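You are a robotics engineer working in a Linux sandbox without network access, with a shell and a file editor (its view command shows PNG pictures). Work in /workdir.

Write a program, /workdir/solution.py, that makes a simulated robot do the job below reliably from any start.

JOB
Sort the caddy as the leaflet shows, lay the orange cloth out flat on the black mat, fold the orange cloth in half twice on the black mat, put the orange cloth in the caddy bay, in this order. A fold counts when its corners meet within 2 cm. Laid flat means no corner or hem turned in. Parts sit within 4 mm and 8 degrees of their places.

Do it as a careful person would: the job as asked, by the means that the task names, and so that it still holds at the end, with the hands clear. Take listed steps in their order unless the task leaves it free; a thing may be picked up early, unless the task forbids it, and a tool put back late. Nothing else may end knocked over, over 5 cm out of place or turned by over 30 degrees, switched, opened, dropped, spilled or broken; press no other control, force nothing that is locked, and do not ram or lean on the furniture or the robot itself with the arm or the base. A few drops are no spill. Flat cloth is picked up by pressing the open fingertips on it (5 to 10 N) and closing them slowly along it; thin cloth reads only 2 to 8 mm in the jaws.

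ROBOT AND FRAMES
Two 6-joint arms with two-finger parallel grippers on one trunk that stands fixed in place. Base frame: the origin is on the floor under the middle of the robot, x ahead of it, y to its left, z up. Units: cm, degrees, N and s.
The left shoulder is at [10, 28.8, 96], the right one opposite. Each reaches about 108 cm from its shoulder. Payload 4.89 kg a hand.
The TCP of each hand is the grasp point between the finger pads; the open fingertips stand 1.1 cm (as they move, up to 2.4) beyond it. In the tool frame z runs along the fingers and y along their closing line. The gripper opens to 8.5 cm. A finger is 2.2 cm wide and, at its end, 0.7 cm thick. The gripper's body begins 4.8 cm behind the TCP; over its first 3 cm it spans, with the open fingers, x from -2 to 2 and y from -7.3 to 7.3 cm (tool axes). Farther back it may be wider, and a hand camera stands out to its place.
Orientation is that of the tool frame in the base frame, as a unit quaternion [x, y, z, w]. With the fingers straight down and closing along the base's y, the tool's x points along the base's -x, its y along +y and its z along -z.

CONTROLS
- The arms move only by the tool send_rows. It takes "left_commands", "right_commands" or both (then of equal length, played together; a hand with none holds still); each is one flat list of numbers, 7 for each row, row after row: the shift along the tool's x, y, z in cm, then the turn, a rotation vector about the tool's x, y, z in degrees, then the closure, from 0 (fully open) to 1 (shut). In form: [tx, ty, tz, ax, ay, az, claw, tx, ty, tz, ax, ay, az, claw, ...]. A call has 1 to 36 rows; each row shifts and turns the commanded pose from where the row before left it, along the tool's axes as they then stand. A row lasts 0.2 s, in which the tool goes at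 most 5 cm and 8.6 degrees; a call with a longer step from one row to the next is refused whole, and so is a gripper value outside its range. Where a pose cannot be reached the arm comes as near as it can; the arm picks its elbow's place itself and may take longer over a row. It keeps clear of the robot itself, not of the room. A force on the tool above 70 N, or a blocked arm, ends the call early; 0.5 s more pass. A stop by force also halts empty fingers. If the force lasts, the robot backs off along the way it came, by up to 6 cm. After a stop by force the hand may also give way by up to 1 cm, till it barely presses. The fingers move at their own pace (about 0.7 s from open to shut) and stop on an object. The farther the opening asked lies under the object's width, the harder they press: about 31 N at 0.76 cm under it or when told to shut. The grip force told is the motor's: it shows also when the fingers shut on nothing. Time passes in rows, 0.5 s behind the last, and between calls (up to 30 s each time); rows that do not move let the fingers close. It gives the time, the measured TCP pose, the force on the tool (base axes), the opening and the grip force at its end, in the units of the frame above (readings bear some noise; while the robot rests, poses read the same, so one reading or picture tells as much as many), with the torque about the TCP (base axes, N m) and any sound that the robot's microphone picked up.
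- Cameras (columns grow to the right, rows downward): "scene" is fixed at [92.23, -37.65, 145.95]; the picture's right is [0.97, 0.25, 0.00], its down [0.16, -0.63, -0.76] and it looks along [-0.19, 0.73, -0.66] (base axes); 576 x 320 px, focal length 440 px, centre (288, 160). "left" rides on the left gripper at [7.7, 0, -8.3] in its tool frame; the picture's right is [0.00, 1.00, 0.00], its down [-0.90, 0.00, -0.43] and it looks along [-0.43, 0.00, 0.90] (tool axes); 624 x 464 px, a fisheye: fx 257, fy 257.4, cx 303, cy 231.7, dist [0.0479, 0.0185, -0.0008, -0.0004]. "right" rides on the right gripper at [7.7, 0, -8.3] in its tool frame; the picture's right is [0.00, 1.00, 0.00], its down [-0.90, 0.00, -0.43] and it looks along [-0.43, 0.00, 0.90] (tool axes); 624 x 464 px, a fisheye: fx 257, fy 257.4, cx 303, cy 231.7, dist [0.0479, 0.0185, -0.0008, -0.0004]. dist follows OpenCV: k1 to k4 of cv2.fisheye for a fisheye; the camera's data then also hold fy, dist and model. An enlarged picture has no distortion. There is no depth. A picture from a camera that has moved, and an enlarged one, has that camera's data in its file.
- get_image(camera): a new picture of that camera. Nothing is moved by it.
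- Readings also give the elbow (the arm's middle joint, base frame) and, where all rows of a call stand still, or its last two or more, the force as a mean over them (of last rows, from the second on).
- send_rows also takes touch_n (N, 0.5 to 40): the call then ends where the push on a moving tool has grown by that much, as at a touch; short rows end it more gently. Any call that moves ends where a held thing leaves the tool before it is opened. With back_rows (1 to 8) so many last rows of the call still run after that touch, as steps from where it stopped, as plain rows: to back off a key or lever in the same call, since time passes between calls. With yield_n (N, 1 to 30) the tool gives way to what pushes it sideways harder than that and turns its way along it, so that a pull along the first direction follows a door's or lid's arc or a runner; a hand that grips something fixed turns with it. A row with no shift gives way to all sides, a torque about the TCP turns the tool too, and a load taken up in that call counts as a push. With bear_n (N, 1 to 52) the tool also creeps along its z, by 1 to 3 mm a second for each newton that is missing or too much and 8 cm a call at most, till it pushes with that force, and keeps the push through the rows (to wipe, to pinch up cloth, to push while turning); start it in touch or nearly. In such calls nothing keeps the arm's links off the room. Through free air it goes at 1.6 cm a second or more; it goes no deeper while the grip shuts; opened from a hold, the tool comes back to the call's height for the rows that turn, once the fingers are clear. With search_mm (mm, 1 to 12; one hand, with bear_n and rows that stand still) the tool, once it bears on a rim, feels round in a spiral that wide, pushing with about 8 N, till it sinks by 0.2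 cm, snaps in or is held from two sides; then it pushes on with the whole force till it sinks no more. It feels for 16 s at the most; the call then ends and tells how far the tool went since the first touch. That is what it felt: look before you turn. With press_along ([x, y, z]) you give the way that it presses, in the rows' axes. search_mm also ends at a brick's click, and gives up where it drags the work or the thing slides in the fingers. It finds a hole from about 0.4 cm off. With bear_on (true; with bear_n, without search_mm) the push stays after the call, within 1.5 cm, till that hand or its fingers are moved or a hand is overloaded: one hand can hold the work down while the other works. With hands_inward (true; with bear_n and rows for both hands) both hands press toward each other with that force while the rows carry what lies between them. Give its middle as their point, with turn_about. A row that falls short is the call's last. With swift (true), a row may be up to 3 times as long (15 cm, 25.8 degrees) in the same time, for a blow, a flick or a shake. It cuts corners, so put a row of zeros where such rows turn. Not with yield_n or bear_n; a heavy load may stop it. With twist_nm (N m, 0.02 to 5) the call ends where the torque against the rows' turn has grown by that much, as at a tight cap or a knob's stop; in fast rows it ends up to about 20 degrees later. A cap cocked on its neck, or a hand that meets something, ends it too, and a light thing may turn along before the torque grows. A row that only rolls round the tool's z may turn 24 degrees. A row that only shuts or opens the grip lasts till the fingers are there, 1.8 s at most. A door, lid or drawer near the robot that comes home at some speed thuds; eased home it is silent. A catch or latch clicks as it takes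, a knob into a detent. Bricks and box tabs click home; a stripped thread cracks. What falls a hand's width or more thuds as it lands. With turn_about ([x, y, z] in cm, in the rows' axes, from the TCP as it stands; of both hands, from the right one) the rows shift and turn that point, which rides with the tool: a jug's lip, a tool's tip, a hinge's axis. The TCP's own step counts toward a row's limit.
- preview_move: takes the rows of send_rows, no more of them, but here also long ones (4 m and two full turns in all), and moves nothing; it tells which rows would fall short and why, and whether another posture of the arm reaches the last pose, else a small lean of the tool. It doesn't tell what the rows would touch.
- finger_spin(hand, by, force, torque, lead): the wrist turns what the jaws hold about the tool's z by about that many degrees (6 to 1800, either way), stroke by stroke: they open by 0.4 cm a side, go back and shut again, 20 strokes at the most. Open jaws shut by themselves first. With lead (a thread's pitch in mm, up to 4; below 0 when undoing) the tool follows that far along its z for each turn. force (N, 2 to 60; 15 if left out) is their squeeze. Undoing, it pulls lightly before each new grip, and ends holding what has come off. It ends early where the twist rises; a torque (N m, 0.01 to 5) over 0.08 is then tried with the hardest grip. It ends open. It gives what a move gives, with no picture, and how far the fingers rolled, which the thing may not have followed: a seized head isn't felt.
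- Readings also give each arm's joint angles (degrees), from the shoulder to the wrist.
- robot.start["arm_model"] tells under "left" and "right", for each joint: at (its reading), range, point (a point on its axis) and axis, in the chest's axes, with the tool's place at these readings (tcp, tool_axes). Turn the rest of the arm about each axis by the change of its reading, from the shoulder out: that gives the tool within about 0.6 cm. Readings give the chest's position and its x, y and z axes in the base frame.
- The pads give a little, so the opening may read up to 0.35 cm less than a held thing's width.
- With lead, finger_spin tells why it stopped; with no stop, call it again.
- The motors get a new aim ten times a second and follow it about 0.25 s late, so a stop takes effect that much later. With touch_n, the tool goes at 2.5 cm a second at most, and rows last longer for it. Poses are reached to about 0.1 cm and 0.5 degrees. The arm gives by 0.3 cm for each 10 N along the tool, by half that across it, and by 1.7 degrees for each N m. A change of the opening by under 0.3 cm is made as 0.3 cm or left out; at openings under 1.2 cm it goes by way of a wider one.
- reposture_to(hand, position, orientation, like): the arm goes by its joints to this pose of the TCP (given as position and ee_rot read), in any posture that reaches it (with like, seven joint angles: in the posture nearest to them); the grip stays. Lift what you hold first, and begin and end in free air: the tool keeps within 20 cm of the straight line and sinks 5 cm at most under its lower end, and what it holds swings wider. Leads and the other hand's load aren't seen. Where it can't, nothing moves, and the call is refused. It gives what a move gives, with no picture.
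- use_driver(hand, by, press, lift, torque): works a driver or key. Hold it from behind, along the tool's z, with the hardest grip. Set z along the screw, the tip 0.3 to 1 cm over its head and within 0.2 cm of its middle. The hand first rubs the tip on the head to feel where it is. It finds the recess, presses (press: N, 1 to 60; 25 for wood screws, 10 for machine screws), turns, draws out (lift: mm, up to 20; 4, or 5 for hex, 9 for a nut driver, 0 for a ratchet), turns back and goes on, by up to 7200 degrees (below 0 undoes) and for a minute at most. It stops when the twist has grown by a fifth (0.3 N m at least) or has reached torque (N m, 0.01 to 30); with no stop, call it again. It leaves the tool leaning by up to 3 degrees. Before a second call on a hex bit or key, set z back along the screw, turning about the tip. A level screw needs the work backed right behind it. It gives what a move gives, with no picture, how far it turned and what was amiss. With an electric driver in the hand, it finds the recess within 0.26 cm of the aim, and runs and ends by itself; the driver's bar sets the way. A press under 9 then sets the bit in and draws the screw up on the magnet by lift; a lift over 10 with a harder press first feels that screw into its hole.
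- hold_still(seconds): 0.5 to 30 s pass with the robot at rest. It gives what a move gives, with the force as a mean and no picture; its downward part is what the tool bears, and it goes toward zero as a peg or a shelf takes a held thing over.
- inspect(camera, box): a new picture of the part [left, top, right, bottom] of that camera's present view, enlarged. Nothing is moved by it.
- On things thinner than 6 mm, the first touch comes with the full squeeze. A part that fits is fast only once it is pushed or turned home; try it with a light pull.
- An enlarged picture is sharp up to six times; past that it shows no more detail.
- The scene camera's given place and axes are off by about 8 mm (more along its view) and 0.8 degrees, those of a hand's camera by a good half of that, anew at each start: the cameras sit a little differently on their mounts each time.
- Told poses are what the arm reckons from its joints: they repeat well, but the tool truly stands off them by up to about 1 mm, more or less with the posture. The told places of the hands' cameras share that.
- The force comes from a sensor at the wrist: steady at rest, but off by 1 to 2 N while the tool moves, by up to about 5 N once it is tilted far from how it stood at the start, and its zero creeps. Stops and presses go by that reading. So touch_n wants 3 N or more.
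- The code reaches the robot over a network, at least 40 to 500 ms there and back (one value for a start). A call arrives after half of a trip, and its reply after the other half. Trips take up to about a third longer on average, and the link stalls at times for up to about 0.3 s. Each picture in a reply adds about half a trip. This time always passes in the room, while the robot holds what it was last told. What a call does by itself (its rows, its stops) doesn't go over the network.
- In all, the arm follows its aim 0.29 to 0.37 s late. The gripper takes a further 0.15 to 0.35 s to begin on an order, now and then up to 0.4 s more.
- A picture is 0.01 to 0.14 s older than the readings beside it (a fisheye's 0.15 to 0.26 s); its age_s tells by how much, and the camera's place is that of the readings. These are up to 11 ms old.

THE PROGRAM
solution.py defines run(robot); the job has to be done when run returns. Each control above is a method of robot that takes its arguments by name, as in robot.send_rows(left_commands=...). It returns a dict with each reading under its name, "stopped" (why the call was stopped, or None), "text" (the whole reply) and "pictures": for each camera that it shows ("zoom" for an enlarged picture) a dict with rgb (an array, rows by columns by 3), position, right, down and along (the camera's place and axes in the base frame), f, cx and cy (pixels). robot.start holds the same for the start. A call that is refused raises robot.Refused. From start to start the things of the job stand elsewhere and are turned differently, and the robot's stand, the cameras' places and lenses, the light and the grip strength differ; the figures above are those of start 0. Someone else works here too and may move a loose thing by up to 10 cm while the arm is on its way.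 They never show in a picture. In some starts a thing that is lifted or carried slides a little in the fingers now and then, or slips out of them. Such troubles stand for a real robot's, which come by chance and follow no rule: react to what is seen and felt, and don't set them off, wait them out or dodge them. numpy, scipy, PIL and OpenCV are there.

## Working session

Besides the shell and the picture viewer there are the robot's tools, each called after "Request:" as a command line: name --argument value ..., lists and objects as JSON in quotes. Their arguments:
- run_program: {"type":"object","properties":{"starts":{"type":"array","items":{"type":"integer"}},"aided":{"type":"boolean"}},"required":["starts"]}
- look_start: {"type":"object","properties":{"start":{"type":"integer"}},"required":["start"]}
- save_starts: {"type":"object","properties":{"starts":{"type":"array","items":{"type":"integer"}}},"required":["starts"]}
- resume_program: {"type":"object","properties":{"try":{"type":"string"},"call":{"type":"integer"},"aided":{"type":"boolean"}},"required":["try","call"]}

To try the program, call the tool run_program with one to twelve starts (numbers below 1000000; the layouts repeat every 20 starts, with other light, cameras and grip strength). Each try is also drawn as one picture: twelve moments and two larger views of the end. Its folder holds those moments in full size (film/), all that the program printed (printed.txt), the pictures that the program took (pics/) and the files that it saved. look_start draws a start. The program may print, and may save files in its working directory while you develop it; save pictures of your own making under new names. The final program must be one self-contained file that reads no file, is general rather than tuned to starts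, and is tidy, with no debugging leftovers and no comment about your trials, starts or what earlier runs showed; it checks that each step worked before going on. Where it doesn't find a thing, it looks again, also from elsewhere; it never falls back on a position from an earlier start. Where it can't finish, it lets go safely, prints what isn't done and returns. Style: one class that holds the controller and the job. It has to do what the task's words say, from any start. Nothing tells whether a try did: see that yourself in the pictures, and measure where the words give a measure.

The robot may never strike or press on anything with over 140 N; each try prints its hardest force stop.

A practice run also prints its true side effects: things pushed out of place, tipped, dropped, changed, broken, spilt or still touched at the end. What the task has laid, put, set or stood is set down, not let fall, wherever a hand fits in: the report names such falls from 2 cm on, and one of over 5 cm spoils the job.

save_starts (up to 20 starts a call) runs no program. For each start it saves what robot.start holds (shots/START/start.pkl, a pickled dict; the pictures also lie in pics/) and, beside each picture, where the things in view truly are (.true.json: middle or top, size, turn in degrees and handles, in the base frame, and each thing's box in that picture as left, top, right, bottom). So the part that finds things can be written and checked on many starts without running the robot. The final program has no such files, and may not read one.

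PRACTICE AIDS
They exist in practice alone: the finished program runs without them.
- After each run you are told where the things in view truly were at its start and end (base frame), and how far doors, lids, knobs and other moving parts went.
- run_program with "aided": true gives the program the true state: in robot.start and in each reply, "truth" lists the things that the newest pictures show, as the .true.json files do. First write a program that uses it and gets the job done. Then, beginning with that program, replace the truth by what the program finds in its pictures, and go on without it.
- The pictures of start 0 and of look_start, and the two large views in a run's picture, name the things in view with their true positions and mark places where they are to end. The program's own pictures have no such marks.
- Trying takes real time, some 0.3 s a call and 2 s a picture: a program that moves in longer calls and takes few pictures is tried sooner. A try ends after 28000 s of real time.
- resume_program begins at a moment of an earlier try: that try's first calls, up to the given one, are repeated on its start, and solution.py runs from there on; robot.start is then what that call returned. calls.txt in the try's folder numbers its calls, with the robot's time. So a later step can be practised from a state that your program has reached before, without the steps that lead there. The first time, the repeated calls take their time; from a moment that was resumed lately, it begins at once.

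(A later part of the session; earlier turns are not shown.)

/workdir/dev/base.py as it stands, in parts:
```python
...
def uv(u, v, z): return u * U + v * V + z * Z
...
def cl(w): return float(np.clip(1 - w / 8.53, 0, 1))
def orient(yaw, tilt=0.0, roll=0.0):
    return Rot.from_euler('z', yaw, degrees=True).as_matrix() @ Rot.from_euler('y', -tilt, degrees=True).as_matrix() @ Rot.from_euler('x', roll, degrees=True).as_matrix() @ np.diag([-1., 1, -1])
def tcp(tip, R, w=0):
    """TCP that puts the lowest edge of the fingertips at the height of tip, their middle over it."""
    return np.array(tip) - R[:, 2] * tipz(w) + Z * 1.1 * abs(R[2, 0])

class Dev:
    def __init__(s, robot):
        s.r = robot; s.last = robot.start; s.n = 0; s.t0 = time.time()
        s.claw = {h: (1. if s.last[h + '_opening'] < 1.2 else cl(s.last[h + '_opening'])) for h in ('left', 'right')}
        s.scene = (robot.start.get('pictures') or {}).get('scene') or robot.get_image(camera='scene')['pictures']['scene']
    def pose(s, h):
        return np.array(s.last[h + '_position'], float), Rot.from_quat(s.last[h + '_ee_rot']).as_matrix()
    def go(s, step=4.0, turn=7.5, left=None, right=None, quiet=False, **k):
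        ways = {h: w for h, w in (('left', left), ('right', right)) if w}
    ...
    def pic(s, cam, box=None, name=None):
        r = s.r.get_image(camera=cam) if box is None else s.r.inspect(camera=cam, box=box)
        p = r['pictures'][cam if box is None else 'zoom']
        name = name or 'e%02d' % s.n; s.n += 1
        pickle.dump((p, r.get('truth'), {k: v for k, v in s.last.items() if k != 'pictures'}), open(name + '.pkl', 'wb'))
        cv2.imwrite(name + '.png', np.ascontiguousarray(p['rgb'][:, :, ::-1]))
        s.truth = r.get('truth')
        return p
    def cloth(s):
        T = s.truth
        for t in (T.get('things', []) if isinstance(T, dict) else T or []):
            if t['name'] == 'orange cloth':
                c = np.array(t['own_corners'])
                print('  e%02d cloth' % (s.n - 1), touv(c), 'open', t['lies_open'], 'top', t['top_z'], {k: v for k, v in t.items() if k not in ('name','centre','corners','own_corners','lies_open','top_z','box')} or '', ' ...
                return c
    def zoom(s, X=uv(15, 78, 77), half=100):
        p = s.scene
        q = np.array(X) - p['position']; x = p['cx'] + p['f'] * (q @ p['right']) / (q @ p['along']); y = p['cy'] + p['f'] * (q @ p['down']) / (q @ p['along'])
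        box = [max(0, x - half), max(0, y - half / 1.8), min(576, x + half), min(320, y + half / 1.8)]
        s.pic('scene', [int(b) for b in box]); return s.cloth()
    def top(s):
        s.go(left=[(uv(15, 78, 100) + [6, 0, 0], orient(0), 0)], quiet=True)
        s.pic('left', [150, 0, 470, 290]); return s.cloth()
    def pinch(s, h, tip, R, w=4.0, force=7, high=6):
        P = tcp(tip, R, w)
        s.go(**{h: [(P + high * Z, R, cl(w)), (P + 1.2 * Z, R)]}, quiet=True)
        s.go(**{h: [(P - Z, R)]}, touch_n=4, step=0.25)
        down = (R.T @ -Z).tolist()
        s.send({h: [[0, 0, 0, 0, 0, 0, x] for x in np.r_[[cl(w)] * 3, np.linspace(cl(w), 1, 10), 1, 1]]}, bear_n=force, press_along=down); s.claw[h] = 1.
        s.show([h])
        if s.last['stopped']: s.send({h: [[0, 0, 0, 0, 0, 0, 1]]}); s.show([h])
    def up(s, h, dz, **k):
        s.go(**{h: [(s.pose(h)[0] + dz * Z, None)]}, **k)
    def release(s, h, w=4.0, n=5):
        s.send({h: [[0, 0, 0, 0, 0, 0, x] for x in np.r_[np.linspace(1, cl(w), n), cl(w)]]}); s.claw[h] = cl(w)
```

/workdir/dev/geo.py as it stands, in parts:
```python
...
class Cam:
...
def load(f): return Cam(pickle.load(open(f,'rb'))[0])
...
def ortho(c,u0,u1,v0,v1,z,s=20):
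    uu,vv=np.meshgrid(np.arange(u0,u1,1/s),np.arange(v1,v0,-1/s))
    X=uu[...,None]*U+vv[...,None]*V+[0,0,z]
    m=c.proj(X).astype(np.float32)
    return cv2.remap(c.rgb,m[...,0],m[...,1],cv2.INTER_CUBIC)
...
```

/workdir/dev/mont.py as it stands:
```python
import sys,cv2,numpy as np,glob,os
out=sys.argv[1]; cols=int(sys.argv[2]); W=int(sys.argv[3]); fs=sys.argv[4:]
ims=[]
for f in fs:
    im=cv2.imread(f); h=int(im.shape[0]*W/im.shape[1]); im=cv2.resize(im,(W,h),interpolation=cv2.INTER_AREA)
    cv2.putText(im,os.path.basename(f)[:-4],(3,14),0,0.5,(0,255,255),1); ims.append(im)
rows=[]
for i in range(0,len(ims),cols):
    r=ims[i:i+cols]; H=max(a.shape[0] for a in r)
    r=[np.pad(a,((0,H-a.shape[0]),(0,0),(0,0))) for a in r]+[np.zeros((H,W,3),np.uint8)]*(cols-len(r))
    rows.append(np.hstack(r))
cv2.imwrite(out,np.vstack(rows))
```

Request:
run_program --starts '[0,1,2,3]' --aided true

```text
start 0: the program ran to its end; ended at 25 s after 12 calls; force stops 0; side effects: none; picture: runs/006_start0/film.png
truly, at the start (base frame, cm): blue guitar polish bottle middle [83.8, 27.0, 79.1], turned -45.0 degrees; yellow fretboard oil bottle middle [88.5, 22.3, 78.6], turned -45.0 degrees; green string cleaner bottle middle [77.4, 25.3, 78.1], turned -45.0 degrees; white nut lubricant bottle middle [86.8, 15.9, 77.6], turned -45.0 degrees; red wax pot middle [75.7, 18.9, 76.5], turned -45.0 degrees; purple coarse fret eraser middle [80.4, 14.2, 76.7], turned -45.0 degrees; pink fine fret eraser middle [82.1, 20.6, 76.7], turned -45.0 degrees; orange cloth middle [96.6, 35.7, 75.6], its own corners [[96.6, 45.8, 74.1], [87.1, 35.0, 74.1], [99.2, 26.5, 74.1], [108.1, 36.4, 74.2]], 32% lying open; black mat top [66.5, 44.6, 74.2], turned -45.0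 degrees; caddy bay top [82.1, 20.6, 74.7], turned -45.0 degrees
truly, at the end (base frame, cm): blue guitar polish bottle middle [83.8, 27.0, 79.1], turned -45.0 degrees; yellow fretboard oil bottle middle [88.5, 22.3, 78.6], turned -45.0 degrees; green string cleaner bottle middle [77.4, 25.3, 78.1], turned -45.0 degrees; white nut lubricant bottle middle [86.8, 15.9, 77.6], turned -45.0 degrees; red wax pot middle [75.7, 18.9, 76.5], turned -45.0 degrees; purple coarse fret eraser middle [80.4, 14.2, 76.7], turned -45.0 degrees; pink fine fret eraser middle [82.1, 20.6, 76.7], turned -45.0 degrees; orange cloth middle [95.2, 35.9, 75.5], its own corners [[97.2, 46.7, 74.1], [84.3, 37.6, 74.1], [96.5, 25.3, 74.1], [108.1, 36.3, 74.2]], 41% lying open; black mat top [66.5, 44.6, 74.2], turned -45.0 degrees; caddy bay top [82.1, 20.6, 74.7], turned -45.0 degrees; leaflet middle [108.0, 51.2, 87.3], turned -44.0 degrees; care kit caddy middle [86.3, 16.4, 75.3], turned -45.0 degrees
  e00 cloth [[35.9, 100.7, 74.1], [36.8, 86.3, 74.1], [51.4, 88.9, 74.1], [50.7, 102.2, 74.2]] open 0.32 top 80.0  wall 1
l t 3.0 [38.5, 88.2, 92.1] err 0.10 F [-0.2, 0.2, 0.5] o 3.44 0.0 [-4, 53, 0, 44, 97, 89, 0]
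STOP stopped in row 6 (left hand): the force on the tool changed by as much as was asked; the c
l t 6.4 [38.4, 88.3, 76.9] err 1.38 F [0.1, 0.4, 2.4] o 3.44 0.0 [-4, 60, 0, 53, 113, 90, 0]
l t 12.9 [38.5, 88.3, 76.8]  F [0.6, -1.4, 7.4] o 0.0 24.4 [-4, 60, 0, 53, 114, 89, 0]
l t 17.6 [19.0, 68.9, 76.6] err 0.32 F [0.5, 0.1, 0.6] o 0.0 24.9 [-6, 31, 0, 112, 143, 90, -1]
  e01 cloth [[35.7, 101.8, 74.1], [33.0, 86.2, 74.1], [50.3, 86.1, 74.1], [50.8, 102.1, 74.2]] open 0.41 top 79.9  wall 52
l t 22.1 [19.0, 68.9, 86.5] err 0.13 F [0.1, 0.3, -0.2] o 3.47 0.1 [-6, 20, 0, 109, 129, 90, -1]
  e02 cloth [[35.7, 101.8, 74.1], [33.0, 86.2, 74.1], [50.3, 86.1, 74.1], [50.8, 102.1, 74.2]] open 0.41 top 79.9  wall 58
l t 24.5 [31.3, 88.2, 100.0] err 0.09 F [0.0, -0.3, -0.1] o 8.49 0.1 [-8, 42, 0, 52, 94, 90, -8]
  e03 cloth [[35.7, 101.8, 74.1], [33.0, 86.2, 74.1], [50.3, 86.1, 74.1], [50.8, 102.1, 74.2]] open 0.41 top 79.9  wall 62

start 1: the program ran to its end; ended at 28 s after 12 calls; force stops 0; side effects: none; picture: runs/006_start1/film.png
truly, at the start (base frame, cm): blue guitar polish bottle middle [83.8, 27.0, 79.1], turned -45.0 degrees; yellow fretboard oil bottle middle [88.5, 22.3, 78.6], turned -45.0 degrees; green string cleaner bottle middle [77.4, 25.2, 78.1], turned -45.0 degrees; white nut lubricant bottle middle [86.8, 15.9, 77.6], turned -45.0 degrees; red wax pot middle [75.7, 18.9, 76.5], turned -45.0 degrees; purple coarse fret eraser middle [80.4, 14.2, 76.7], turned -45.0 degrees; pink fine fret eraser middle [82.1, 20.6, 76.7], turned -45.0 degrees; orange cloth middle [96.6, 35.7, 75.6], its own corners [[96.6, 45.8, 74.1], [87.1, 35.0, 74.1], [99.2, 26.5, 74.1], [108.1, 36.4, 74.2]], 32% lying open; black mat top [66.5, 44.6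, 74.2], turned -45.0 degrees; caddy bay top [82.1, 20.6, 74.7], turned -45.0 degrees; blue t-shirt middle [32.9, 81.8, 77.1], its own corners (two of the hem, then the upper outer ends) [[25.4, 80.7, 74.4], [29.5, 80.1, 74.4], [39.2, 78.3, 74.3], [22.3, 84.5, 74.3]], the middle of its top edge [43.8, 88.8, 75.6], 18% lying open
truly, at the end (base frame, cm): blue guitar polish bottle middle [83.8, 27.0, 79.1], turned -45.0 degrees; yellow fretboard oil bottle middle [88.5, 22.3, 78.6], turned -45.0 degrees; green string cleaner bottle middle [77.4, 25.2, 78.1], turned -45.0 degrees; white nut lubricant bottle middle [86.8, 15.9, 77.6], turned -45.0 degrees; red wax pot middle [75.7, 18.9, 76.5], turned -45.0 degrees; purple coarse fret eraser middle [80.4, 14.2, 76.7], turned -45.0 degrees; pink fine fret eraser middle [82.1, 20.6, 76.7], turned -45.0 degrees; orange cloth middle [95.5, 35.9, 75.5], its own corners [[97.2, 46.8, 74.1], [84.8, 37.1, 74.1], [97.1, 25.3, 74.1], [108.1, 36.4, 74.2]], 40% lying open; black mat top [66.5, 44.6, 74.2], turned -45.0 degrees; caddy bay top [82.1, 20.6, 74.7], turned -45.0 degrees; leaflet middle [102.5, 57.9, 87.3], turned -44.0 degrees; care kit caddy middle [86.3, 16.3, 75.3], turned -45.0 degrees
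  e00 cloth [[35.9, 100.7, 74.1], [36.8, 86.3, 74.1], [51.4, 88.9, 74.1], [50.7, 102.2, 74.2]] open 0.32 top 80.0  wall 1
l t 3.3 [38.5, 88.2, 92.0] err 0.06 F [0.4, 0.4, 0.1] o 3.48 0.1 [-4, 53, 0, 44, 97, 89, 0]
STOP stopped in row 7 (left hand): the force on the tool changed by as much as was asked; the c
l t 7.0 [38.5, 88.4, 76.8] err 1.32 F [-0.4, 0.7, 2.0] o 3.48 0.0 [-4, 60, 0, 53, 114, 89, 0]
l t 16.6 [38.5, 88.3, 76.8]  F [-0.2, -1.9, 7.2] o 0.0 2.2 [-4, 60, 0, 53, 114, 90, 0]
l t 21.5 [19.0, 69.0, 76.6] err 0.33 F [-0.1, 0.3, -0.2] o 0.0 2.2 [-6, 30, 0, 112, 143, 90, -1]
  e01 cloth [[35.6, 101.8, 74.1], [33.7, 86.2, 74.1], [50.8, 86.5, 74.1], [50.7, 102.2, 74.2]] open 0.4 top 80.0  wall 66
l t 25.9 [18.9, 68.9, 86.6] err 0.07 F [0.2, -0.1, -0.7] o 3.48 0.1 [-6, 20, 0, 109, 129, 90, -1]
  e02 cloth [[35.6, 101.8, 74.1], [33.7, 86.2, 74.1], [50.8, 86.5, 74.1], [50.7, 102.2, 74.2]] open 0.4 top 80.0  wall 71
l t 28.1 [31.2, 88.3, 100.0] err 0.04 F [-0.1, 0.1, -0.2] o 8.52 0.1 [-8, 41, 0, 53, 95, 90, -8]
  e03 cloth [[35.6, 101.8, 74.1], [33.7, 86.2, 74.1], [50.8, 86.5, 74.1], [50.7, 102.2, 74.2]] open 0.4 top 80.0  wall 75

start 2: the program ran to its end; ended at 31 s after 12 calls; force stops 0; side effects: none; picture: runs/006_start2/film.png
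truly, at the start (base frame, cm): blue guitar polish bottle middle [83.8, 27.0, 79.1], turned -45.0 degrees; yellow fretboard oil bottle middle [88.5, 22.3, 78.6], turned -45.0 degrees; green string cleaner bottle middle [77.4, 25.2, 78.1], turned -45.0 degrees; white nut lubricant bottle middle [86.8, 15.9, 77.6], turned -45.0 degrees; red wax pot middle [75.7, 18.9, 76.5], turned -45.0 degrees; purple coarse fret eraser middle [80.4, 14.2, 76.7], turned -45.0 degrees; pink fine fret eraser middle [82.1, 20.6, 76.7], turned -45.0 degrees; orange cloth middle [96.6, 35.7, 75.6], its own corners [[96.6, 45.8, 74.1], [87.1, 35.0, 74.1], [99.2, 26.5, 74.1], [108.1, 36.4, 74.2]], 32% lying open; black mat top [66.5, 44.6, 74.2], turned -45.0 degrees; caddy bay top [82.1, 20.6, 74.7], turned -45.0 degrees; blue t-shirt middle [32.9, 81.8, 77.1], its own corners (two of the hem, then the upper outer ends) [[25.4, 80.7, 74.4], [29.5, 80.1, 74.4], [39.2, 78.3, 74.3], [22.3, 84.5, 74.3]], the middle of its top edge [43.8, 88.8, 75.6], 18% lying open; care kit caddy middle [86.3, 16.3, 75.3], turned -45.0 degrees
truly, at the end (base frame, cm): blue guitar polish bottle middle [83.8, 27.0, 79.1], turned -45.0 degrees; yellow fretboard oil bottle middle [88.5, 22.3, 78.6], turned -45.0 degrees; green string cleaner bottle middle [77.4, 25.2, 78.1], turned -45.0 degrees; white nut lubricant bottle middle [86.8, 15.9, 77.6], turned -45.0 degrees; red wax pot middle [75.7, 18.9, 76.5], turned -45.0 degrees; purple coarse fret eraser middle [80.4, 14.2, 76.7], turned -45.0 degrees; pink fine fret eraser middle [82.1, 20.6, 76.7], turned -45.0 degrees; orange cloth middle [95.3, 35.9, 75.5], its own corners [[97.3, 46.7, 74.1], [84.3, 37.7, 74.1], [96.5, 25.3, 74.1], [108.1, 36.3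, 74.2]], 41% lying open; black mat top [66.5, 44.6, 74.2], turned -45.0 degrees; caddy bay top [82.1, 20.6, 74.7], turned -45.0 degrees; leaflet middle [103.1, 61.1, 87.3], turned -43.0 degrees; care kit caddy middle [86.3, 16.3, 75.3], turned -45.0 degrees
  e00 cloth [[35.9, 100.7, 74.1], [36.8, 86.3, 74.1], [51.4, 88.9, 74.1], [50.7, 102.2, 74.2]] open 0.32 top 80.0  wall 1
l t 3.5 [38.4, 88.2, 92.0] err 0.05 F [-0.6, 0.1, -0.3] o 3.49 0.0 [-4, 53, 0, 44, 97, 89, 0]
STOP stopped in row 7 (left hand): the force on the tool changed by as much as was asked; the c
l t 7.7 [38.5, 88.3, 76.9] err 1.34 F [-0.7, 0.4, 2.5] o 3.49 0.1 [-4, 60, 0, 53, 114, 90, 0]
l t 17.8 [38.6, 88.3, 76.8]  F [-0.9, -1.2, 6.8] o 0.0 1.0 [-4, 60, 0, 53, 114, 89, 0]
l t 23.0 [18.9, 69.0, 76.6] err 0.31 F [0.5, -0.1, 0.6] o 0.0 0.1 [-6, 30, 0, 112, 143, 90, -1]
  e01 cloth [[35.8, 101.8, 74.1], [33.0, 86.3, 74.1], [50.3, 86.1, 74.1], [50.8, 102.1, 74.2]] open 0.41 top 79.9  wall 68
l t 27.3 [18.9, 68.9, 86.6] err 0.12 F [-0.9, 0.1, -0.4] o 3.53 0.1 [-6, 20, 0, 109, 129, 90, -1]
  e02 cloth [[35.8, 101.8, 74.1], [33.0, 86.3, 74.1], [50.3, 86.1, 74.1], [50.8, 102.1, 74.2]] open 0.41 top 79.9  wall 73
l t 30.1 [31.4, 88.2, 100.1] err 0.14 F [-0.7, -0.2, 0.0] o 8.53 0.1 [-8, 41, 0, 53, 94, 90, -8]
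  e03 cloth [[35.8, 101.8, 74.1], [33.0, 86.3, 74.1], [50.3, 86.1, 74.1], [50.8, 102.1, 74.2]] open 0.41 top 79.9  wall 77

start 3: the program ran to its end; ended at 28 s after 12 calls; force stops 0; side effects: none; picture: runs/006_start3/film.png
truly, at the start (base frame, cm): blue guitar polish bottle middle [83.8, 27.0, 79.1], turned -45.0 degrees; yellow fretboard oil bottle middle [88.5, 22.3, 78.6], turned -45.0 degrees; green string cleaner bottle middle [77.4, 25.2, 78.1], turned -45.0 degrees; white nut lubricant bottle middle [86.8, 15.9, 77.6], turned -45.0 degrees; red wax pot middle [75.7, 18.9, 76.5], turned -45.0 degrees; purple coarse fret eraser middle [80.4, 14.2, 76.7], turned -45.0 degrees; pink fine fret eraser middle [82.1, 20.6, 76.7], turned -45.0 degrees; orange cloth middle [96.6, 35.7, 75.6], its own corners [[96.6, 45.8, 74.1], [87.1, 35.0, 74.1], [99.2, 26.5, 74.1], [108.1, 36.4, 74.2]], 32% lying open; black mat top [66.5, 44.6, 74.2], turned -45.0 degrees; caddy bay top [82.1, 20.6, 74.7], turned -45.0 degrees; care kit caddy middle [86.3, 16.3, 75.3], turned -45.0 degrees
truly, at the end (base frame, cm): blue guitar polish bottle middle [83.8, 27.0, 79.1], turned -45.0 degrees; yellow fretboard oil bottle middle [88.5, 22.3, 78.6], turned -45.0 degrees; green string cleaner bottle middle [77.4, 25.2, 78.1], turned -45.0 degrees; white nut lubricant bottle middle [86.8, 15.9, 77.6], turned -45.0 degrees; red wax pot middle [75.7, 18.9, 76.5], turned -45.0 degrees; purple coarse fret eraser middle [80.4, 14.2, 76.7], turned -45.0 degrees; pink fine fret eraser middle [82.1, 20.6, 76.7], turned -45.0 degrees; orange cloth middle [95.1, 36.0, 75.5], its own corners [[97.4, 46.9, 74.1], [84.5, 38.3, 74.1], [96.9, 25.5, 74.1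], [108.1, 36.2, 74.2]], 42% lying open; black mat top [66.5, 44.6, 74.2], turned -45.0 degrees; caddy bay top [82.1, 20.6, 74.7], turned -45.0 degrees; leaflet middle [110.2, 52.1, 87.3], turned -44.0 degrees; care kit caddy middle [86.3, 16.3, 75.3], turned -45.0 degrees
  e00 cloth [[35.9, 100.7, 74.1], [36.8, 86.3, 74.1], [51.4, 88.9, 74.1], [50.7, 102.2, 74.2]] open 0.32 top 80.0  wall 1
l t 3.0 [38.5, 88.2, 92.0] err 0.06 F [-0.6, 0.0, 0.6] o 3.46 0.0 [-4, 53, 0, 44, 97, 90, 0]
STOP stopped in row 7 (left hand): the force on the tool changed by as much as was asked; the c
l t 6.9 [38.5, 88.4, 76.9] err 1.34 F [-0.8, 0.5, 2.5] o 3.46 0.2 [-4, 60, 0, 53, 113, 89, 0]
l t 16.1 [38.5, 88.3, 76.8]  F [0.4, -0.2, 7.0] o 0.0 13.1 [-4, 60, 0, 53, 114, 90, 0]
l t 20.9 [19.0, 68.9, 76.6] err 0.32 F [0.1, 0.3, -0.3] o 0.0 13.3 [-6, 31, 0, 112, 143, 90, -1]
  e01 cloth [[35.7, 102.0, 74.1], [32.7, 86.8, 74.1], [50.5, 86.5, 74.1], [50.8, 102.0, 74.2]] open 0.42 top 79.7  wall 63
l t 25.6 [19.0, 68.9, 86.6] err 0.05 F [-0.5, 0.5, 0.2] o 3.5 0.1 [-6, 20, 0, 109, 129, 90, -1]
  e02 cloth [[35.7, 102.0, 74.1], [32.7, 86.8, 74.1], [50.5, 86.5, 74.1], [50.8, 102.0, 74.2]] open 0.42 top 79.7  wall 69
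l t 28.1 [31.3, 88.2, 100.0] err 0.05 F [0.3, 0.6, -0.1] o 8.51 0.1 [-8, 41, 0, 53, 94, 90, -8]
  e03 cloth [[35.7, 102.0, 74.1], [32.7, 86.8, 74.1], [50.5, 86.5, 74.1], [50.8, 102.0, 74.2]] open 0.42 top 79.7  wall 73
```

```bash
cd /workdir; python3 dev/mont.py v/m.png 4 400 $(for r in $(ls -d runs/* | tail -4); do ls $r/e02.png; done) $(for r in $(ls -d runs/* | tail -4); do ls $r/e03.png; done)
```

```text
(no output)
```

View /workdir/v/m.png

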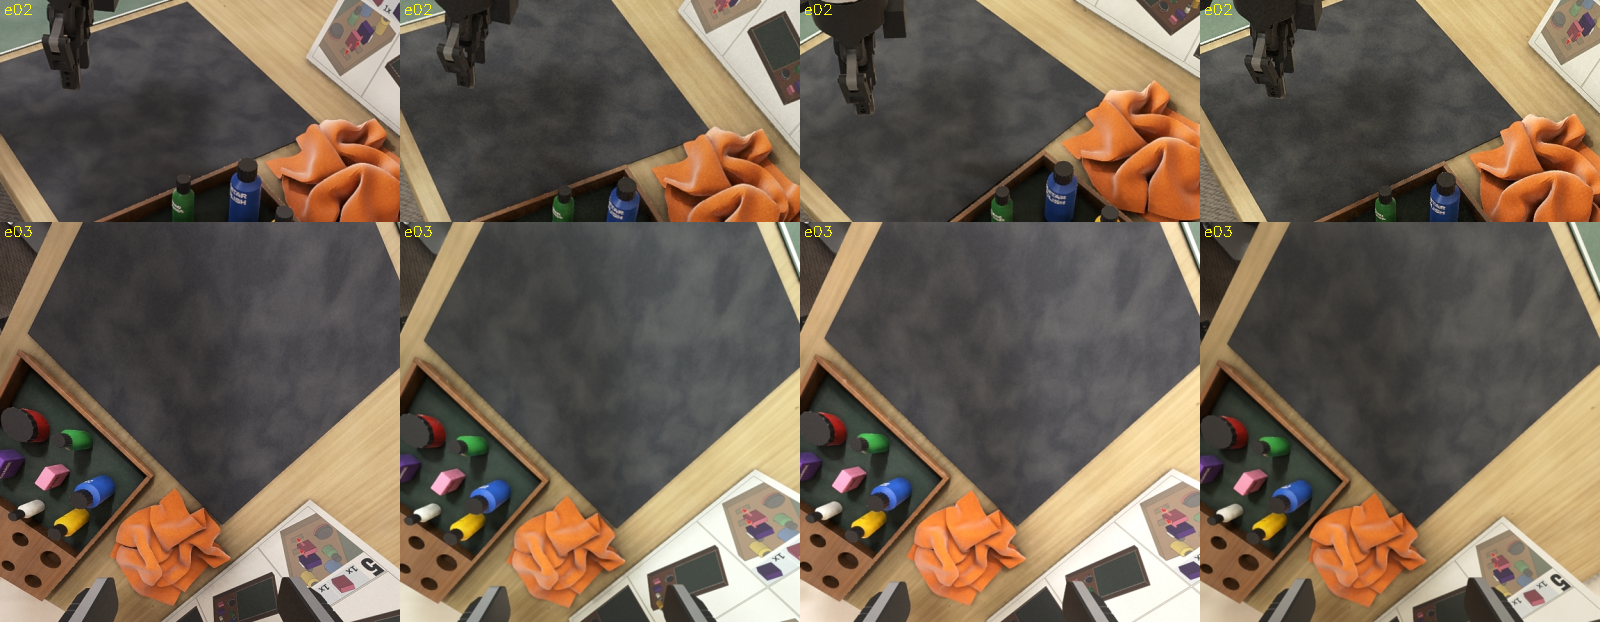

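```bash
cd /workdir; python3 - <<'EOF'
s=open('dev/base.py').read()
s=s.replace("class Dev:","""LOG = open('log.txt', 'w')
def print(*a):
    LOG.write(' '.join(map(str, a)) + '\\n'); LOG.flush()
class Dev:""")
open('dev/base.py','w').write(s)
EOF
cat > dev/last.sh <<'EOF'
# prints the folders of the newest run
n=$(ls -d /workdir/runs/* | sort | tail -1 | sed 's/_start.*//'); ls -d ${n}_* | sort -V
EOF
cat dev/base.py > solution.py; cat >> solution.py <<'EOF'

def run(robot):
    d = Dev(robot)
    k={52.63:0,47.91:1,52.03:2,59.47:3}[robot.start['left_position'][0]]
    w,ins,F=[(4,3.2,7),(5,3.5,7),(6,4,7),(5,3.5,12)][k]
    R=orient(5,0); P=np.array([87.1+ins,35.3,74.2])
    d.go(left=[(P+18*Z,R,cl(w))])
    d.pinch('left',P,R,w,F)
    d.pic('left',[220,150,390,320])
    d.go(left=[(tcp(uv(35,86,79),R),R)],step=1.5)
    d.pic('left',[220,150,390,320]); d.cloth()
    d.go(left=[(tcp(uv(20,70,76),R),R),(tcp(uv(19,69,74.5),R),R)],step=1.5)
    d.zoom(uv(25,82,77))
    d.release('left',w)
    d.up('left',10)
    d.go(left=[(uv(27,84,100)+[6,0,0],orient(0),0)])
    d.pic('left',[150,0,470,290]); d.cloth()
EOF
```

```text
(no output)
```

Request:
run_program --starts '[0,1,2,3]' --aided true

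```text
start 0: the program ran to its end; ended at 31 s after 13 calls; force stops 0; side effects: none; picture: runs/007_start0/film.png
truly, at the start (base frame, cm): blue guitar polish bottle middle [83.8, 27.0, 79.1], turned -45.0 degrees; yellow fretboard oil bottle middle [88.5, 22.3, 78.6], turned -45.0 degrees; green string cleaner bottle middle [77.4, 25.3, 78.1], turned -45.0 degrees; white nut lubricant bottle middle [86.8, 15.9, 77.6], turned -45.0 degrees; red wax pot middle [75.7, 18.9, 76.5], turned -45.0 degrees; purple coarse fret eraser middle [80.4, 14.2, 76.7], turned -45.0 degrees; pink fine fret eraser middle [82.1, 20.6, 76.7], turned -45.0 degrees; orange cloth middle [96.6, 35.7, 75.6], its own corners [[96.6, 45.8, 74.1], [87.1, 35.0, 74.1], [99.2, 26.5, 74.1], [108.1, 36.4, 74.2]], 32% lying open; black mat top [66.5, 44.6, 74.2], turned -45.0 degrees; caddy bay top [82.1, 20.6, 74.7], turned -45.0 degrees
truly, at the end (base frame, cm): blue guitar polish bottle middle [83.8, 27.0, 79.1], turned -45.0 degrees; yellow fretboard oil bottle middle [88.5, 22.3, 78.6], turned -45.0 degrees; green string cleaner bottle middle [77.4, 25.3, 78.1], turned -45.0 degrees; white nut lubricant bottle middle [86.8, 15.9, 77.6], turned -45.0 degrees; red wax pot middle [75.7, 18.9, 76.5], turned -45.0 degrees; purple coarse fret eraser middle [80.4, 14.2, 76.7], turned -45.0 degrees; pink fine fret eraser middle [82.1, 20.6, 76.7], turned -45.0 degrees; orange cloth middle [75.5, 38.9, 75.5], its own corners [[74.9, 50.3, 74.3], [62.3, 30.2, 74.3], [85.8, 37.9, 74.1], [91.3, 43.5, 74.1]], 54% lying open; black mat top [66.5, 44.6, 74.2], turned -45.0 degrees; caddy bay top [82.1, 20.6, 74.7], turned -45.0 degrees; leaflet middle [108.0, 51.2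, 87.3], turned -44.0 degrees; care kit caddy middle [86.3, 16.4, 75.3], turned -45.0 degrees

start 1: the program ran to its end; ended at 29 s after 13 calls; force stops 0; side effects: none; picture: runs/007_start1/film.png
truly, at the start (base frame, cm): blue guitar polish bottle middle [83.8, 27.0, 79.1], turned -45.0 degrees; yellow fretboard oil bottle middle [88.5, 22.3, 78.6], turned -45.0 degrees; green string cleaner bottle middle [77.4, 25.2, 78.1], turned -45.0 degrees; white nut lubricant bottle middle [86.8, 15.9, 77.6], turned -45.0 degrees; red wax pot middle [75.7, 18.9, 76.5], turned -45.0 degrees; purple coarse fret eraser middle [80.4, 14.2, 76.7], turned -45.0 degrees; pink fine fret eraser middle [82.1, 20.6, 76.7], turned -45.0 degrees; orange cloth middle [96.6, 35.7, 75.6], its own corners [[96.6, 45.8, 74.1], [87.1, 35.0, 74.1], [99.2, 26.5, 74.1], [108.1, 36.4, 74.2]], 32% lying open; black mat top [66.5, 44.6, 74.2], turned -45.0 degrees; caddy bay top [82.1, 20.6, 74.7], turned -45.0 degrees; blue t-shirt middle [32.9, 81.8, 77.1], its own corners (two of the hem, then the upper outer ends) [[25.4, 80.7, 74.4], [29.5, 80.1, 74.4], [39.2, 78.3, 74.3], [22.3, 84.5, 74.3]], the middle of its top edge [43.8, 88.8, 75.6], 18% lying open
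truly, at the end (base frame, cm): blue guitar polish bottle middle [83.8, 27.0, 79.1], turned -45.0 degrees; yellow fretboard oil bottle middle [88.5, 22.3, 78.6], turned -45.0 degrees; green string cleaner bottle middle [77.4, 25.2, 78.1], turned -45.0 degrees; white nut lubricant bottle middle [86.8, 15.9, 77.6], turned -45.0 degrees; red wax pot middle [75.7, 18.9, 76.5], turned -45.0 degrees; purple coarse fret eraser middle [80.4, 14.2, 76.7], turned -45.0 degrees; pink fine fret eraser middle [82.1, 20.6, 76.7], turned -45.0 degrees; orange cloth middle [72.3, 38.5, 75.2], its own corners [[68.3, 55.4, 74.5], [58.3, 36.5, 74.6], [76.7, 32.6, 74.3], [90.1, 38.5, 74.3]], 63% lying open; black mat top [66.5, 44.6, 74.2], turned -45.0 degrees; caddy bay top [82.1, 20.6, 74.7], turned -45.0 degrees; leaflet middle [102.5, 57.9, 87.3], turned -44.0 degrees; care kit caddy middle [86.3, 16.3, 75.3], turned -45.0 degrees

start 2: the program ran to its end; ended at 33 s after 13 calls; force stops 0; side effects: none; picture: runs/007_start2/film.png
truly, at the start (base frame, cm): blue guitar polish bottle middle [83.8, 27.0, 79.1], turned -45.0 degrees; yellow fretboard oil bottle middle [88.5, 22.3, 78.6], turned -45.0 degrees; green string cleaner bottle middle [77.4, 25.2, 78.1], turned -45.0 degrees; white nut lubricant bottle middle [86.8, 15.9, 77.6], turned -45.0 degrees; red wax pot middle [75.7, 18.9, 76.5], turned -45.0 degrees; purple coarse fret eraser middle [80.4, 14.2, 76.7], turned -45.0 degrees; pink fine fret eraser middle [82.1, 20.6, 76.7], turned -45.0 degrees; orange cloth middle [96.6, 35.7, 75.6], its own corners [[96.6, 45.8, 74.1], [87.1, 35.0, 74.1], [99.2, 26.5, 74.1], [108.1, 36.4, 74.2]], 32% lying open; black mat top [66.5, 44.6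, 74.2], turned -45.0 degrees; caddy bay top [82.1, 20.6, 74.7], turned -45.0 degrees; blue t-shirt middle [32.9, 81.8, 77.1], its own corners (two of the hem, then the upper outer ends) [[25.4, 80.7, 74.4], [29.5, 80.1, 74.4], [39.2, 78.3, 74.3], [22.3, 84.5, 74.3]], the middle of its top edge [43.8, 88.8, 75.6], 18% lying open; care kit caddy middle [86.3, 16.3, 75.3], turned -45.0 degrees
truly, at the end (base frame, cm): blue guitar polish bottle middle [83.8, 27.0, 79.1], turned -45.0 degrees; yellow fretboard oil bottle middle [88.5, 22.3, 78.6], turned -45.0 degrees; green string cleaner bottle middle [77.4, 25.2, 78.1], turned -45.0 degrees; white nut lubricant bottle middle [86.8, 15.9, 77.6], turned -45.0 degrees; red wax pot middle [75.7, 18.9, 76.5], turned -45.0 degrees; purple coarse fret eraser middle [80.4, 14.2, 76.7], turned -45.0 degrees; pink fine fret eraser middle [82.1, 20.6, 76.7], turned -45.0 degrees; orange cloth middle [71.1, 37.9, 75.4], its own corners [[73.8, 50.3, 74.3], [57.9, 40.4, 74.8], [76.7, 29.9, 74.8], [88.1, 40.0, 74.1]], 55% lying open; black mat top [66.5, 44.6, 74.2], turned -45.0 degrees; caddy bay top [82.1, 20.6, 74.7], turned -45.0 degrees; leaflet middle [103.1, 61.1, 87.3], turned -43.0 degrees; care kit caddy middle [86.3, 16.3, 75.3], turned -45.0 degrees

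start 3: the program ran to its end; ended at 26 s after 13 calls; force stops 0; side effects: none; picture: runs/007_start3/film.png
truly, at the start (base frame, cm): blue guitar polish bottle middle [83.8, 27.0, 79.1], turned -45.0 degrees; yellow fretboard oil bottle middle [88.5, 22.3, 78.6], turned -45.0 degrees; green string cleaner bottle middle [77.4, 25.2, 78.1], turned -45.0 degrees; white nut lubricant bottle middle [86.8, 15.9, 77.6], turned -45.0 degrees; red wax pot middle [75.7, 18.9, 76.5], turned -45.0 degrees; purple coarse fret eraser middle [80.4, 14.2, 76.7], turned -45.0 degrees; pink fine fret eraser middle [82.1, 20.6, 76.7], turned -45.0 degrees; orange cloth middle [96.6, 35.7, 75.6], its own corners [[96.6, 45.8, 74.1], [87.1, 35.0, 74.1], [99.2, 26.5, 74.1], [108.1, 36.4, 74.2]], 32% lying open; black mat top [66.5, 44.6, 74.2], turned -45.0 degrees; caddy bay top [82.1, 20.6, 74.7], turned -45.0 degrees; care kit caddy middle [86.3, 16.3, 75.3], turned -45.0 degrees
truly, at the end (base frame, cm): blue guitar polish bottle middle [83.8, 27.0, 79.1], turned -45.0 degrees; yellow fretboard oil bottle middle [88.5, 22.3, 78.6], turned -45.0 degrees; green string cleaner bottle middle [77.4, 25.2, 78.1], turned -45.0 degrees; white nut lubricant bottle middle [86.8, 15.9, 77.6], turned -45.0 degrees; red wax pot middle [75.7, 18.9, 76.5], turned -45.0 degrees; purple coarse fret eraser middle [80.4, 14.2, 76.7], turned -45.0 degrees; pink fine fret eraser middle [82.1, 20.6, 76.7], turned -45.0 degrees; orange cloth middle [72.1, 38.6, 75.3], its own corners [[71.9, 53.6, 74.3], [57.2, 35.2, 74.3], [76.6, 33.0, 74.3], [89.5, 39.0, 74.3]], 57% lying open; black mat top [66.5, 44.6, 74.2], turned -45.0 degrees; caddy bay top [82.1, 20.6,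 74.7], turned -45.0 degrees; leaflet middle [110.2, 52.1, 87.3], turned -44.0 degrees; care kit caddy middle [86.3, 16.3, 75.3], turned -45.0 degrees
```

```bash
cd /workdir; for r in $(sh dev/last.sh); do echo $r; grep -E "cloth|\]  F" $r/log.txt; done; python3 dev/mont.py v/m.png 4 360 $(for e in 0 1 2 3; do for r in $(sh dev/last.sh); do ls $r/e0$e.png; done; done)
```

```text
/workdir/runs/007_start0
l t 13.5 [39.0, 88.8, 76.9]  F [0.4, -1.2, 7.3] o 0.15 30.6 [-4, 61, 0, 50, 112, 89, 0]
  e01 cloth [[35.0, 101.5, 74.1], [32.9, 84.1, 75.9], [51.3, 87.0, 74.1], [50.7, 102.2, 74.2]] open 0.43 top 80.1  wall 45
  e02 cloth [[17.3, 88.5, 74.3], [22.3, 65.9, 74.3], [33.7, 87.5, 74.1], [33.8, 95.3, 74.1]] open 0.52 top 79.5  wall 61
  e03 cloth [[17.4, 88.5, 74.3], [22.7, 65.4, 74.3], [33.9, 87.5, 74.1], [33.8, 95.3, 74.1]] open 0.54 top 79.6  wall 84
/workdir/runs/007_start1
l t 16.0 [39.2, 89.1, 76.7]  F [0.4, 0.8, 8.2] o 0.76 12.7 [-4, 62, 0, 50, 112, 90, 0]
  e01 cloth [[33.7, 101.1, 74.1], [33.5, 84.6, 81.4], [50.1, 83.7, 74.2], [52.0, 101.0, 74.2]] open 0.47 top 81.4  wall 56
  e02 cloth [[9.1, 87.3, 74.4], [17.5, 67.6, 77.5], [31.0, 77.0, 74.3], [36.5, 90.9, 74.2]] open 0.61 top 78.7  wall 73
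  e03 cloth [[9.1, 87.5, 74.5], [15.4, 67.0, 74.6], [31.2, 77.3, 74.3], [36.5, 90.9, 74.3]] open 0.63 top 78.6  wall 89
/workdir/runs/007_start2
l t 17.9 [39.5, 89.5, 76.8]  F [-0.7, -0.4, 6.8] o 0.36 11.7 [-4, 63, 0, 48, 111, 90, 0]
  e01 cloth [[33.8, 102.0, 74.1], [31.1, 83.3, 77.5], [50.0, 83.8, 74.3], [51.8, 100.8, 74.3]] open 0.46 top 81.9  wall 66
  e02 cloth [[16.6, 87.8, 74.3], [15.2, 67.0, 74.7], [31.3, 75.3, 77.4], [34.1, 90.5, 74.1]] open 0.49 top 78.6  wall 88
  e03 cloth [[16.6, 87.8, 74.3], [12.4, 69.5, 74.8], [33.1, 75.4, 74.8], [34.0, 90.6, 74.1]] open 0.55 top 78.6  wall 110
/workdir/runs/007_start3
l t 12.4 [39.2, 89.2, 76.6]  F [-1.1, 0.6, 12.5] o 0.8 16.1 [-4, 62, 0, 50, 112, 89, 0]
  e01 cloth [[33.8, 101.5, 74.1], [31.5, 84.6, 79.9], [50.2, 84.4, 74.3], [51.8, 101.1, 74.2]] open 0.46 top 80.7  wall 55
  e02 cloth [[13.1, 88.3, 74.3], [15.7, 67.7, 76.0], [30.8, 77.1, 74.3], [35.8, 90.8, 74.3]] open 0.53 top 79.1  wall 74
  e03 cloth [[12.9, 88.7, 74.3], [15.6, 65.3, 74.3], [30.8, 77.5, 74.3], [35.7, 90.9, 74.3]] open 0.57 top 79.0  wall 89
```

View /workdir/v/m.png

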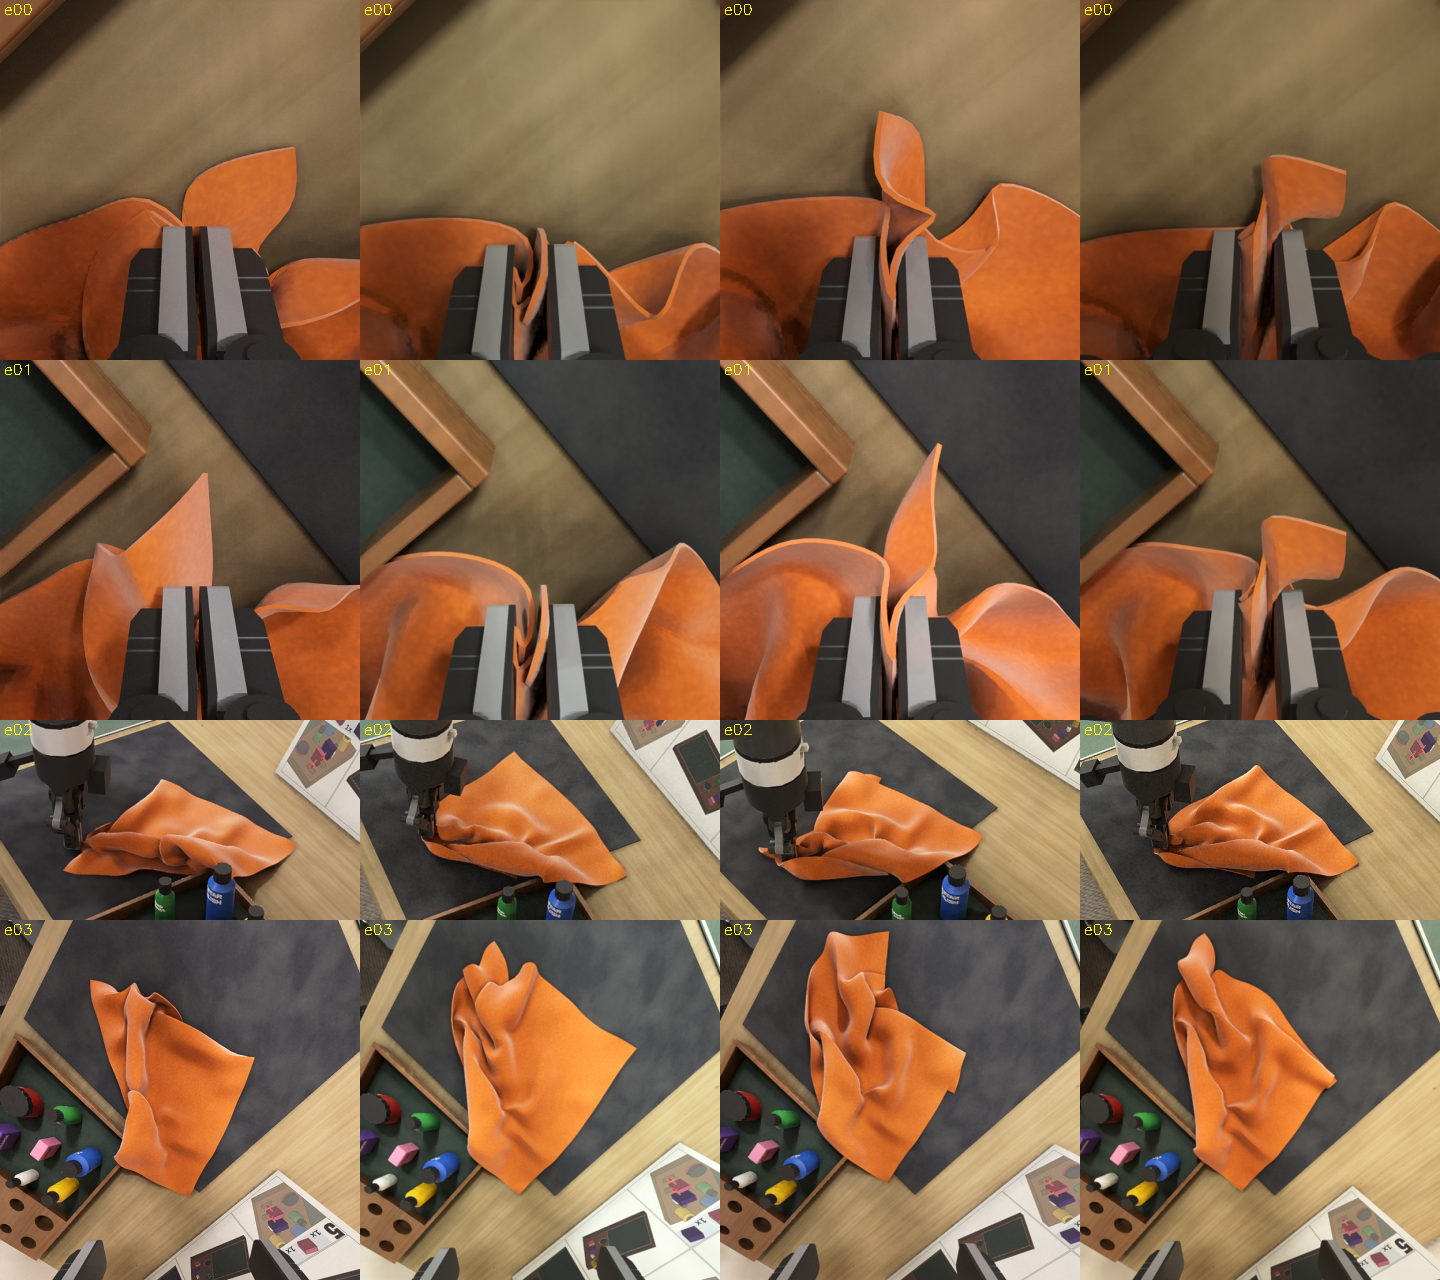

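```bash
cd /workdir; cat > dev/ov.py <<'EOF'
import sys; sys.path.insert(0,'/workdir/dev')
from geo import *
import os
def grid(f,u0=-5,u1=40,v0=56,v1=101,s=10,z=74.4):
    p,T,_=pickle.load(open(f,'rb')); c=Cam(p); im=ortho(c,u0,u1,v0,v1,z,s)[:,:,::-1].copy()
    for u in range(0,u1,10):
        for v in range(60,v1,10): cv2.drawMarker(im,(int((u-u0)*s),int((v1-v)*s)),(255,255,0),0,6)
    for t in (T.get('things',[]) if isinstance(T,dict) else T or []):
        if t['name']=='orange cloth':
            for i,q in enumerate(np.array(t['own_corners'])):
                cv2.circle(im,(int((q@U-u0)*s),int((v1-q@V)*s)),3,(0,255,0),1)
            cv2.putText(im,str(t['lies_open']),(5,30),0,.5,(255,255,255))
    cv2.putText(im,f.split('/')[-2][4:]+' '+os.path.basename(f)[:-4],(5,14),0,.5,(255,255,255))
    return im
if __name__=='__main__':
    cols=int(sys.argv[1]); s=int(sys.argv[2]); ims=[grid(f,s=s) for f in sys.argv[3:]]
    while len(ims)%cols: ims.append(ims[0]*0)
    cv2.imwrite('/workdir/v/m.png',np.vstack([np.hstack(ims[i:i+cols]) for i in range(0,len(ims),cols)]))
EOF
python3 dev/ov.py 1 14 runs/007_start1/e03.pkl; tail -2 runs/007_start1/calls.txt
```

```text
12 28.6 s send_rows
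13 28.6 s inspect
```

View /workdir/v/m.png

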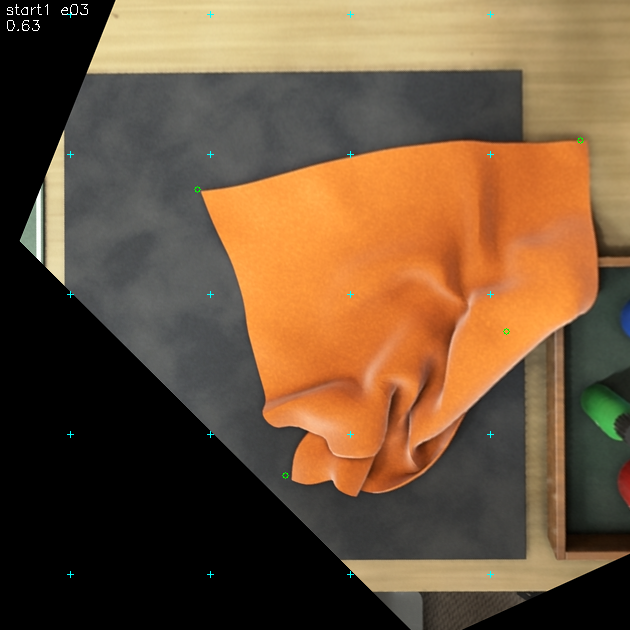

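```bash
cd /workdir; cat dev/base.py > solution.py; cat >> solution.py <<'EOF'

def run(robot):
    d = Dev(robot)
    d.go(left=[(uv(5,90,98),orient(60))],right=[(uv(20,55,98),orient(35,22))])
    RR=orient(35,22); RL=orient(100)
    d.pinch('right',uv(17.5,68.3,74.4),RR,4.5)
    d.pinch('left',uv(12,85.8,74.4),RL,4)
    d.zoom()
    RL=orient(90)
    d.go(left=[(tcp(uv(12,87,82),RL),RL),(tcp(uv(16,90,95),RL),RL),(tcp(uv(22,89.5,104),RL),RL)],right=[(tcp(uv(17,68,82),RR),RR),(tcp(uv(18,67,95),RR),RR),(tcp(uv(22,66.5,104),RR),RR)],step=2)
    d.zoom(uv(22,78,92),170)
    d.go(left=[(tcp(uv(28,90.5,103),RL),RL),(tcp(uv(28,90.5,99),RL),RL)],right=[(tcp(uv(28,66.5,103),RR),RR),(tcp(uv(28,66.5,99),RR),RR)],step=2)
    d.zoom(uv(22,78,92),170)
    d.go(left=[(tcp(uv(15,90.5,88),RL),RL)],right=[(tcp(uv(15,66.5,88),RR),RR)],step=2)
    d.zoom(uv(18,78,82),140)
    d.go(left=[(tcp(uv(5,90.5,78),RL),RL),(tcp(uv(3,90.5,74.7),RL),RL)],right=[(tcp(uv(5,66.5,78),RR),RR),(tcp(uv(3,66.5,74.7),RR),RR)],step=2)
    d.zoom()
    d.release('left'); d.release('right')
    d.go(left=[(d.pose('left')[0]+10*Z,None)],right=[(d.pose('right')[0]+10*Z,None),(uv(25,45,98),None)])
    d.top()
EOF
```

```text
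(no output)
```

Request:
resume_program --try "007_start1" --call 13 --aided true

```text
start 1: the program ran to its end; ended at 80 s after 22 calls; force stops 0; side effects: none; picture: runs/008_start1/film.png
truly, at the start (base frame, cm): blue guitar polish bottle middle [83.8, 27.0, 79.1], turned -45.0 degrees; yellow fretboard oil bottle middle [88.5, 22.3, 78.6], turned -45.0 degrees; green string cleaner bottle middle [77.4, 25.2, 78.1], turned -45.0 degrees; white nut lubricant bottle middle [86.8, 15.9, 77.6], turned -45.0 degrees; red wax pot middle [75.7, 18.9, 76.5], turned -45.0 degrees; purple coarse fret eraser middle [80.4, 14.2, 76.7], turned -45.0 degrees; pink fine fret eraser middle [82.1, 20.6, 76.7], turned -45.0 degrees; orange cloth middle [96.6, 35.7, 75.6], its own corners [[96.6, 45.8, 74.1], [87.1, 35.0, 74.1], [99.2, 26.5, 74.1], [108.1, 36.4, 74.2]], 32% lying open; black mat top [66.5, 44.6, 74.2], turned -45.0 degrees; caddy bay top [82.1, 20.6, 74.7], turned -45.0 degrees; blue t-shirt middle [32.9, 81.8, 77.1], its own corners (two of the hem, then the upper outer ends) [[25.4, 80.7, 74.4], [29.5, 80.1, 74.4], [39.2, 78.3, 74.3], [22.3, 84.5, 74.3]], the middle of its top edge [43.8, 88.8, 75.6], 18% lying open
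truly, at the end (base frame, cm): blue guitar polish bottle middle [83.8, 27.0, 79.1], turned -45.0 degrees; yellow fretboard oil bottle middle [88.5, 22.3, 78.6], turned -45.0 degrees; green string cleaner bottle middle [77.4, 25.2, 78.1], turned -45.0 degrees; white nut lubricant bottle middle [86.8, 15.9, 77.6], turned -45.0 degrees; red wax pot middle [75.7, 18.9, 76.5], turned -45.0 degrees; purple coarse fret eraser middle [80.4, 14.2, 76.7], turned -45.0 degrees; pink fine fret eraser middle [82.1, 20.6, 76.7], turned -45.0 degrees; orange cloth middle [65.1, 45.9, 74.4], its own corners [[66.3, 65.9, 75.2], [46.4, 47.4, 74.6], [63.6, 27.1, 74.3], [84.2, 45.3, 74.4]], 99% lying open; black mat top [66.5, 44.6, 74.2], turned -45.0 degrees; caddy bay top [82.1, 20.6, 74.7], turned -45.0 degrees; leaflet middle [102.5, 57.9, 87.3], turned -44.0 degrees; care kit caddy middle [86.3, 16.3, 75.3], turned -45.0 degrees
```

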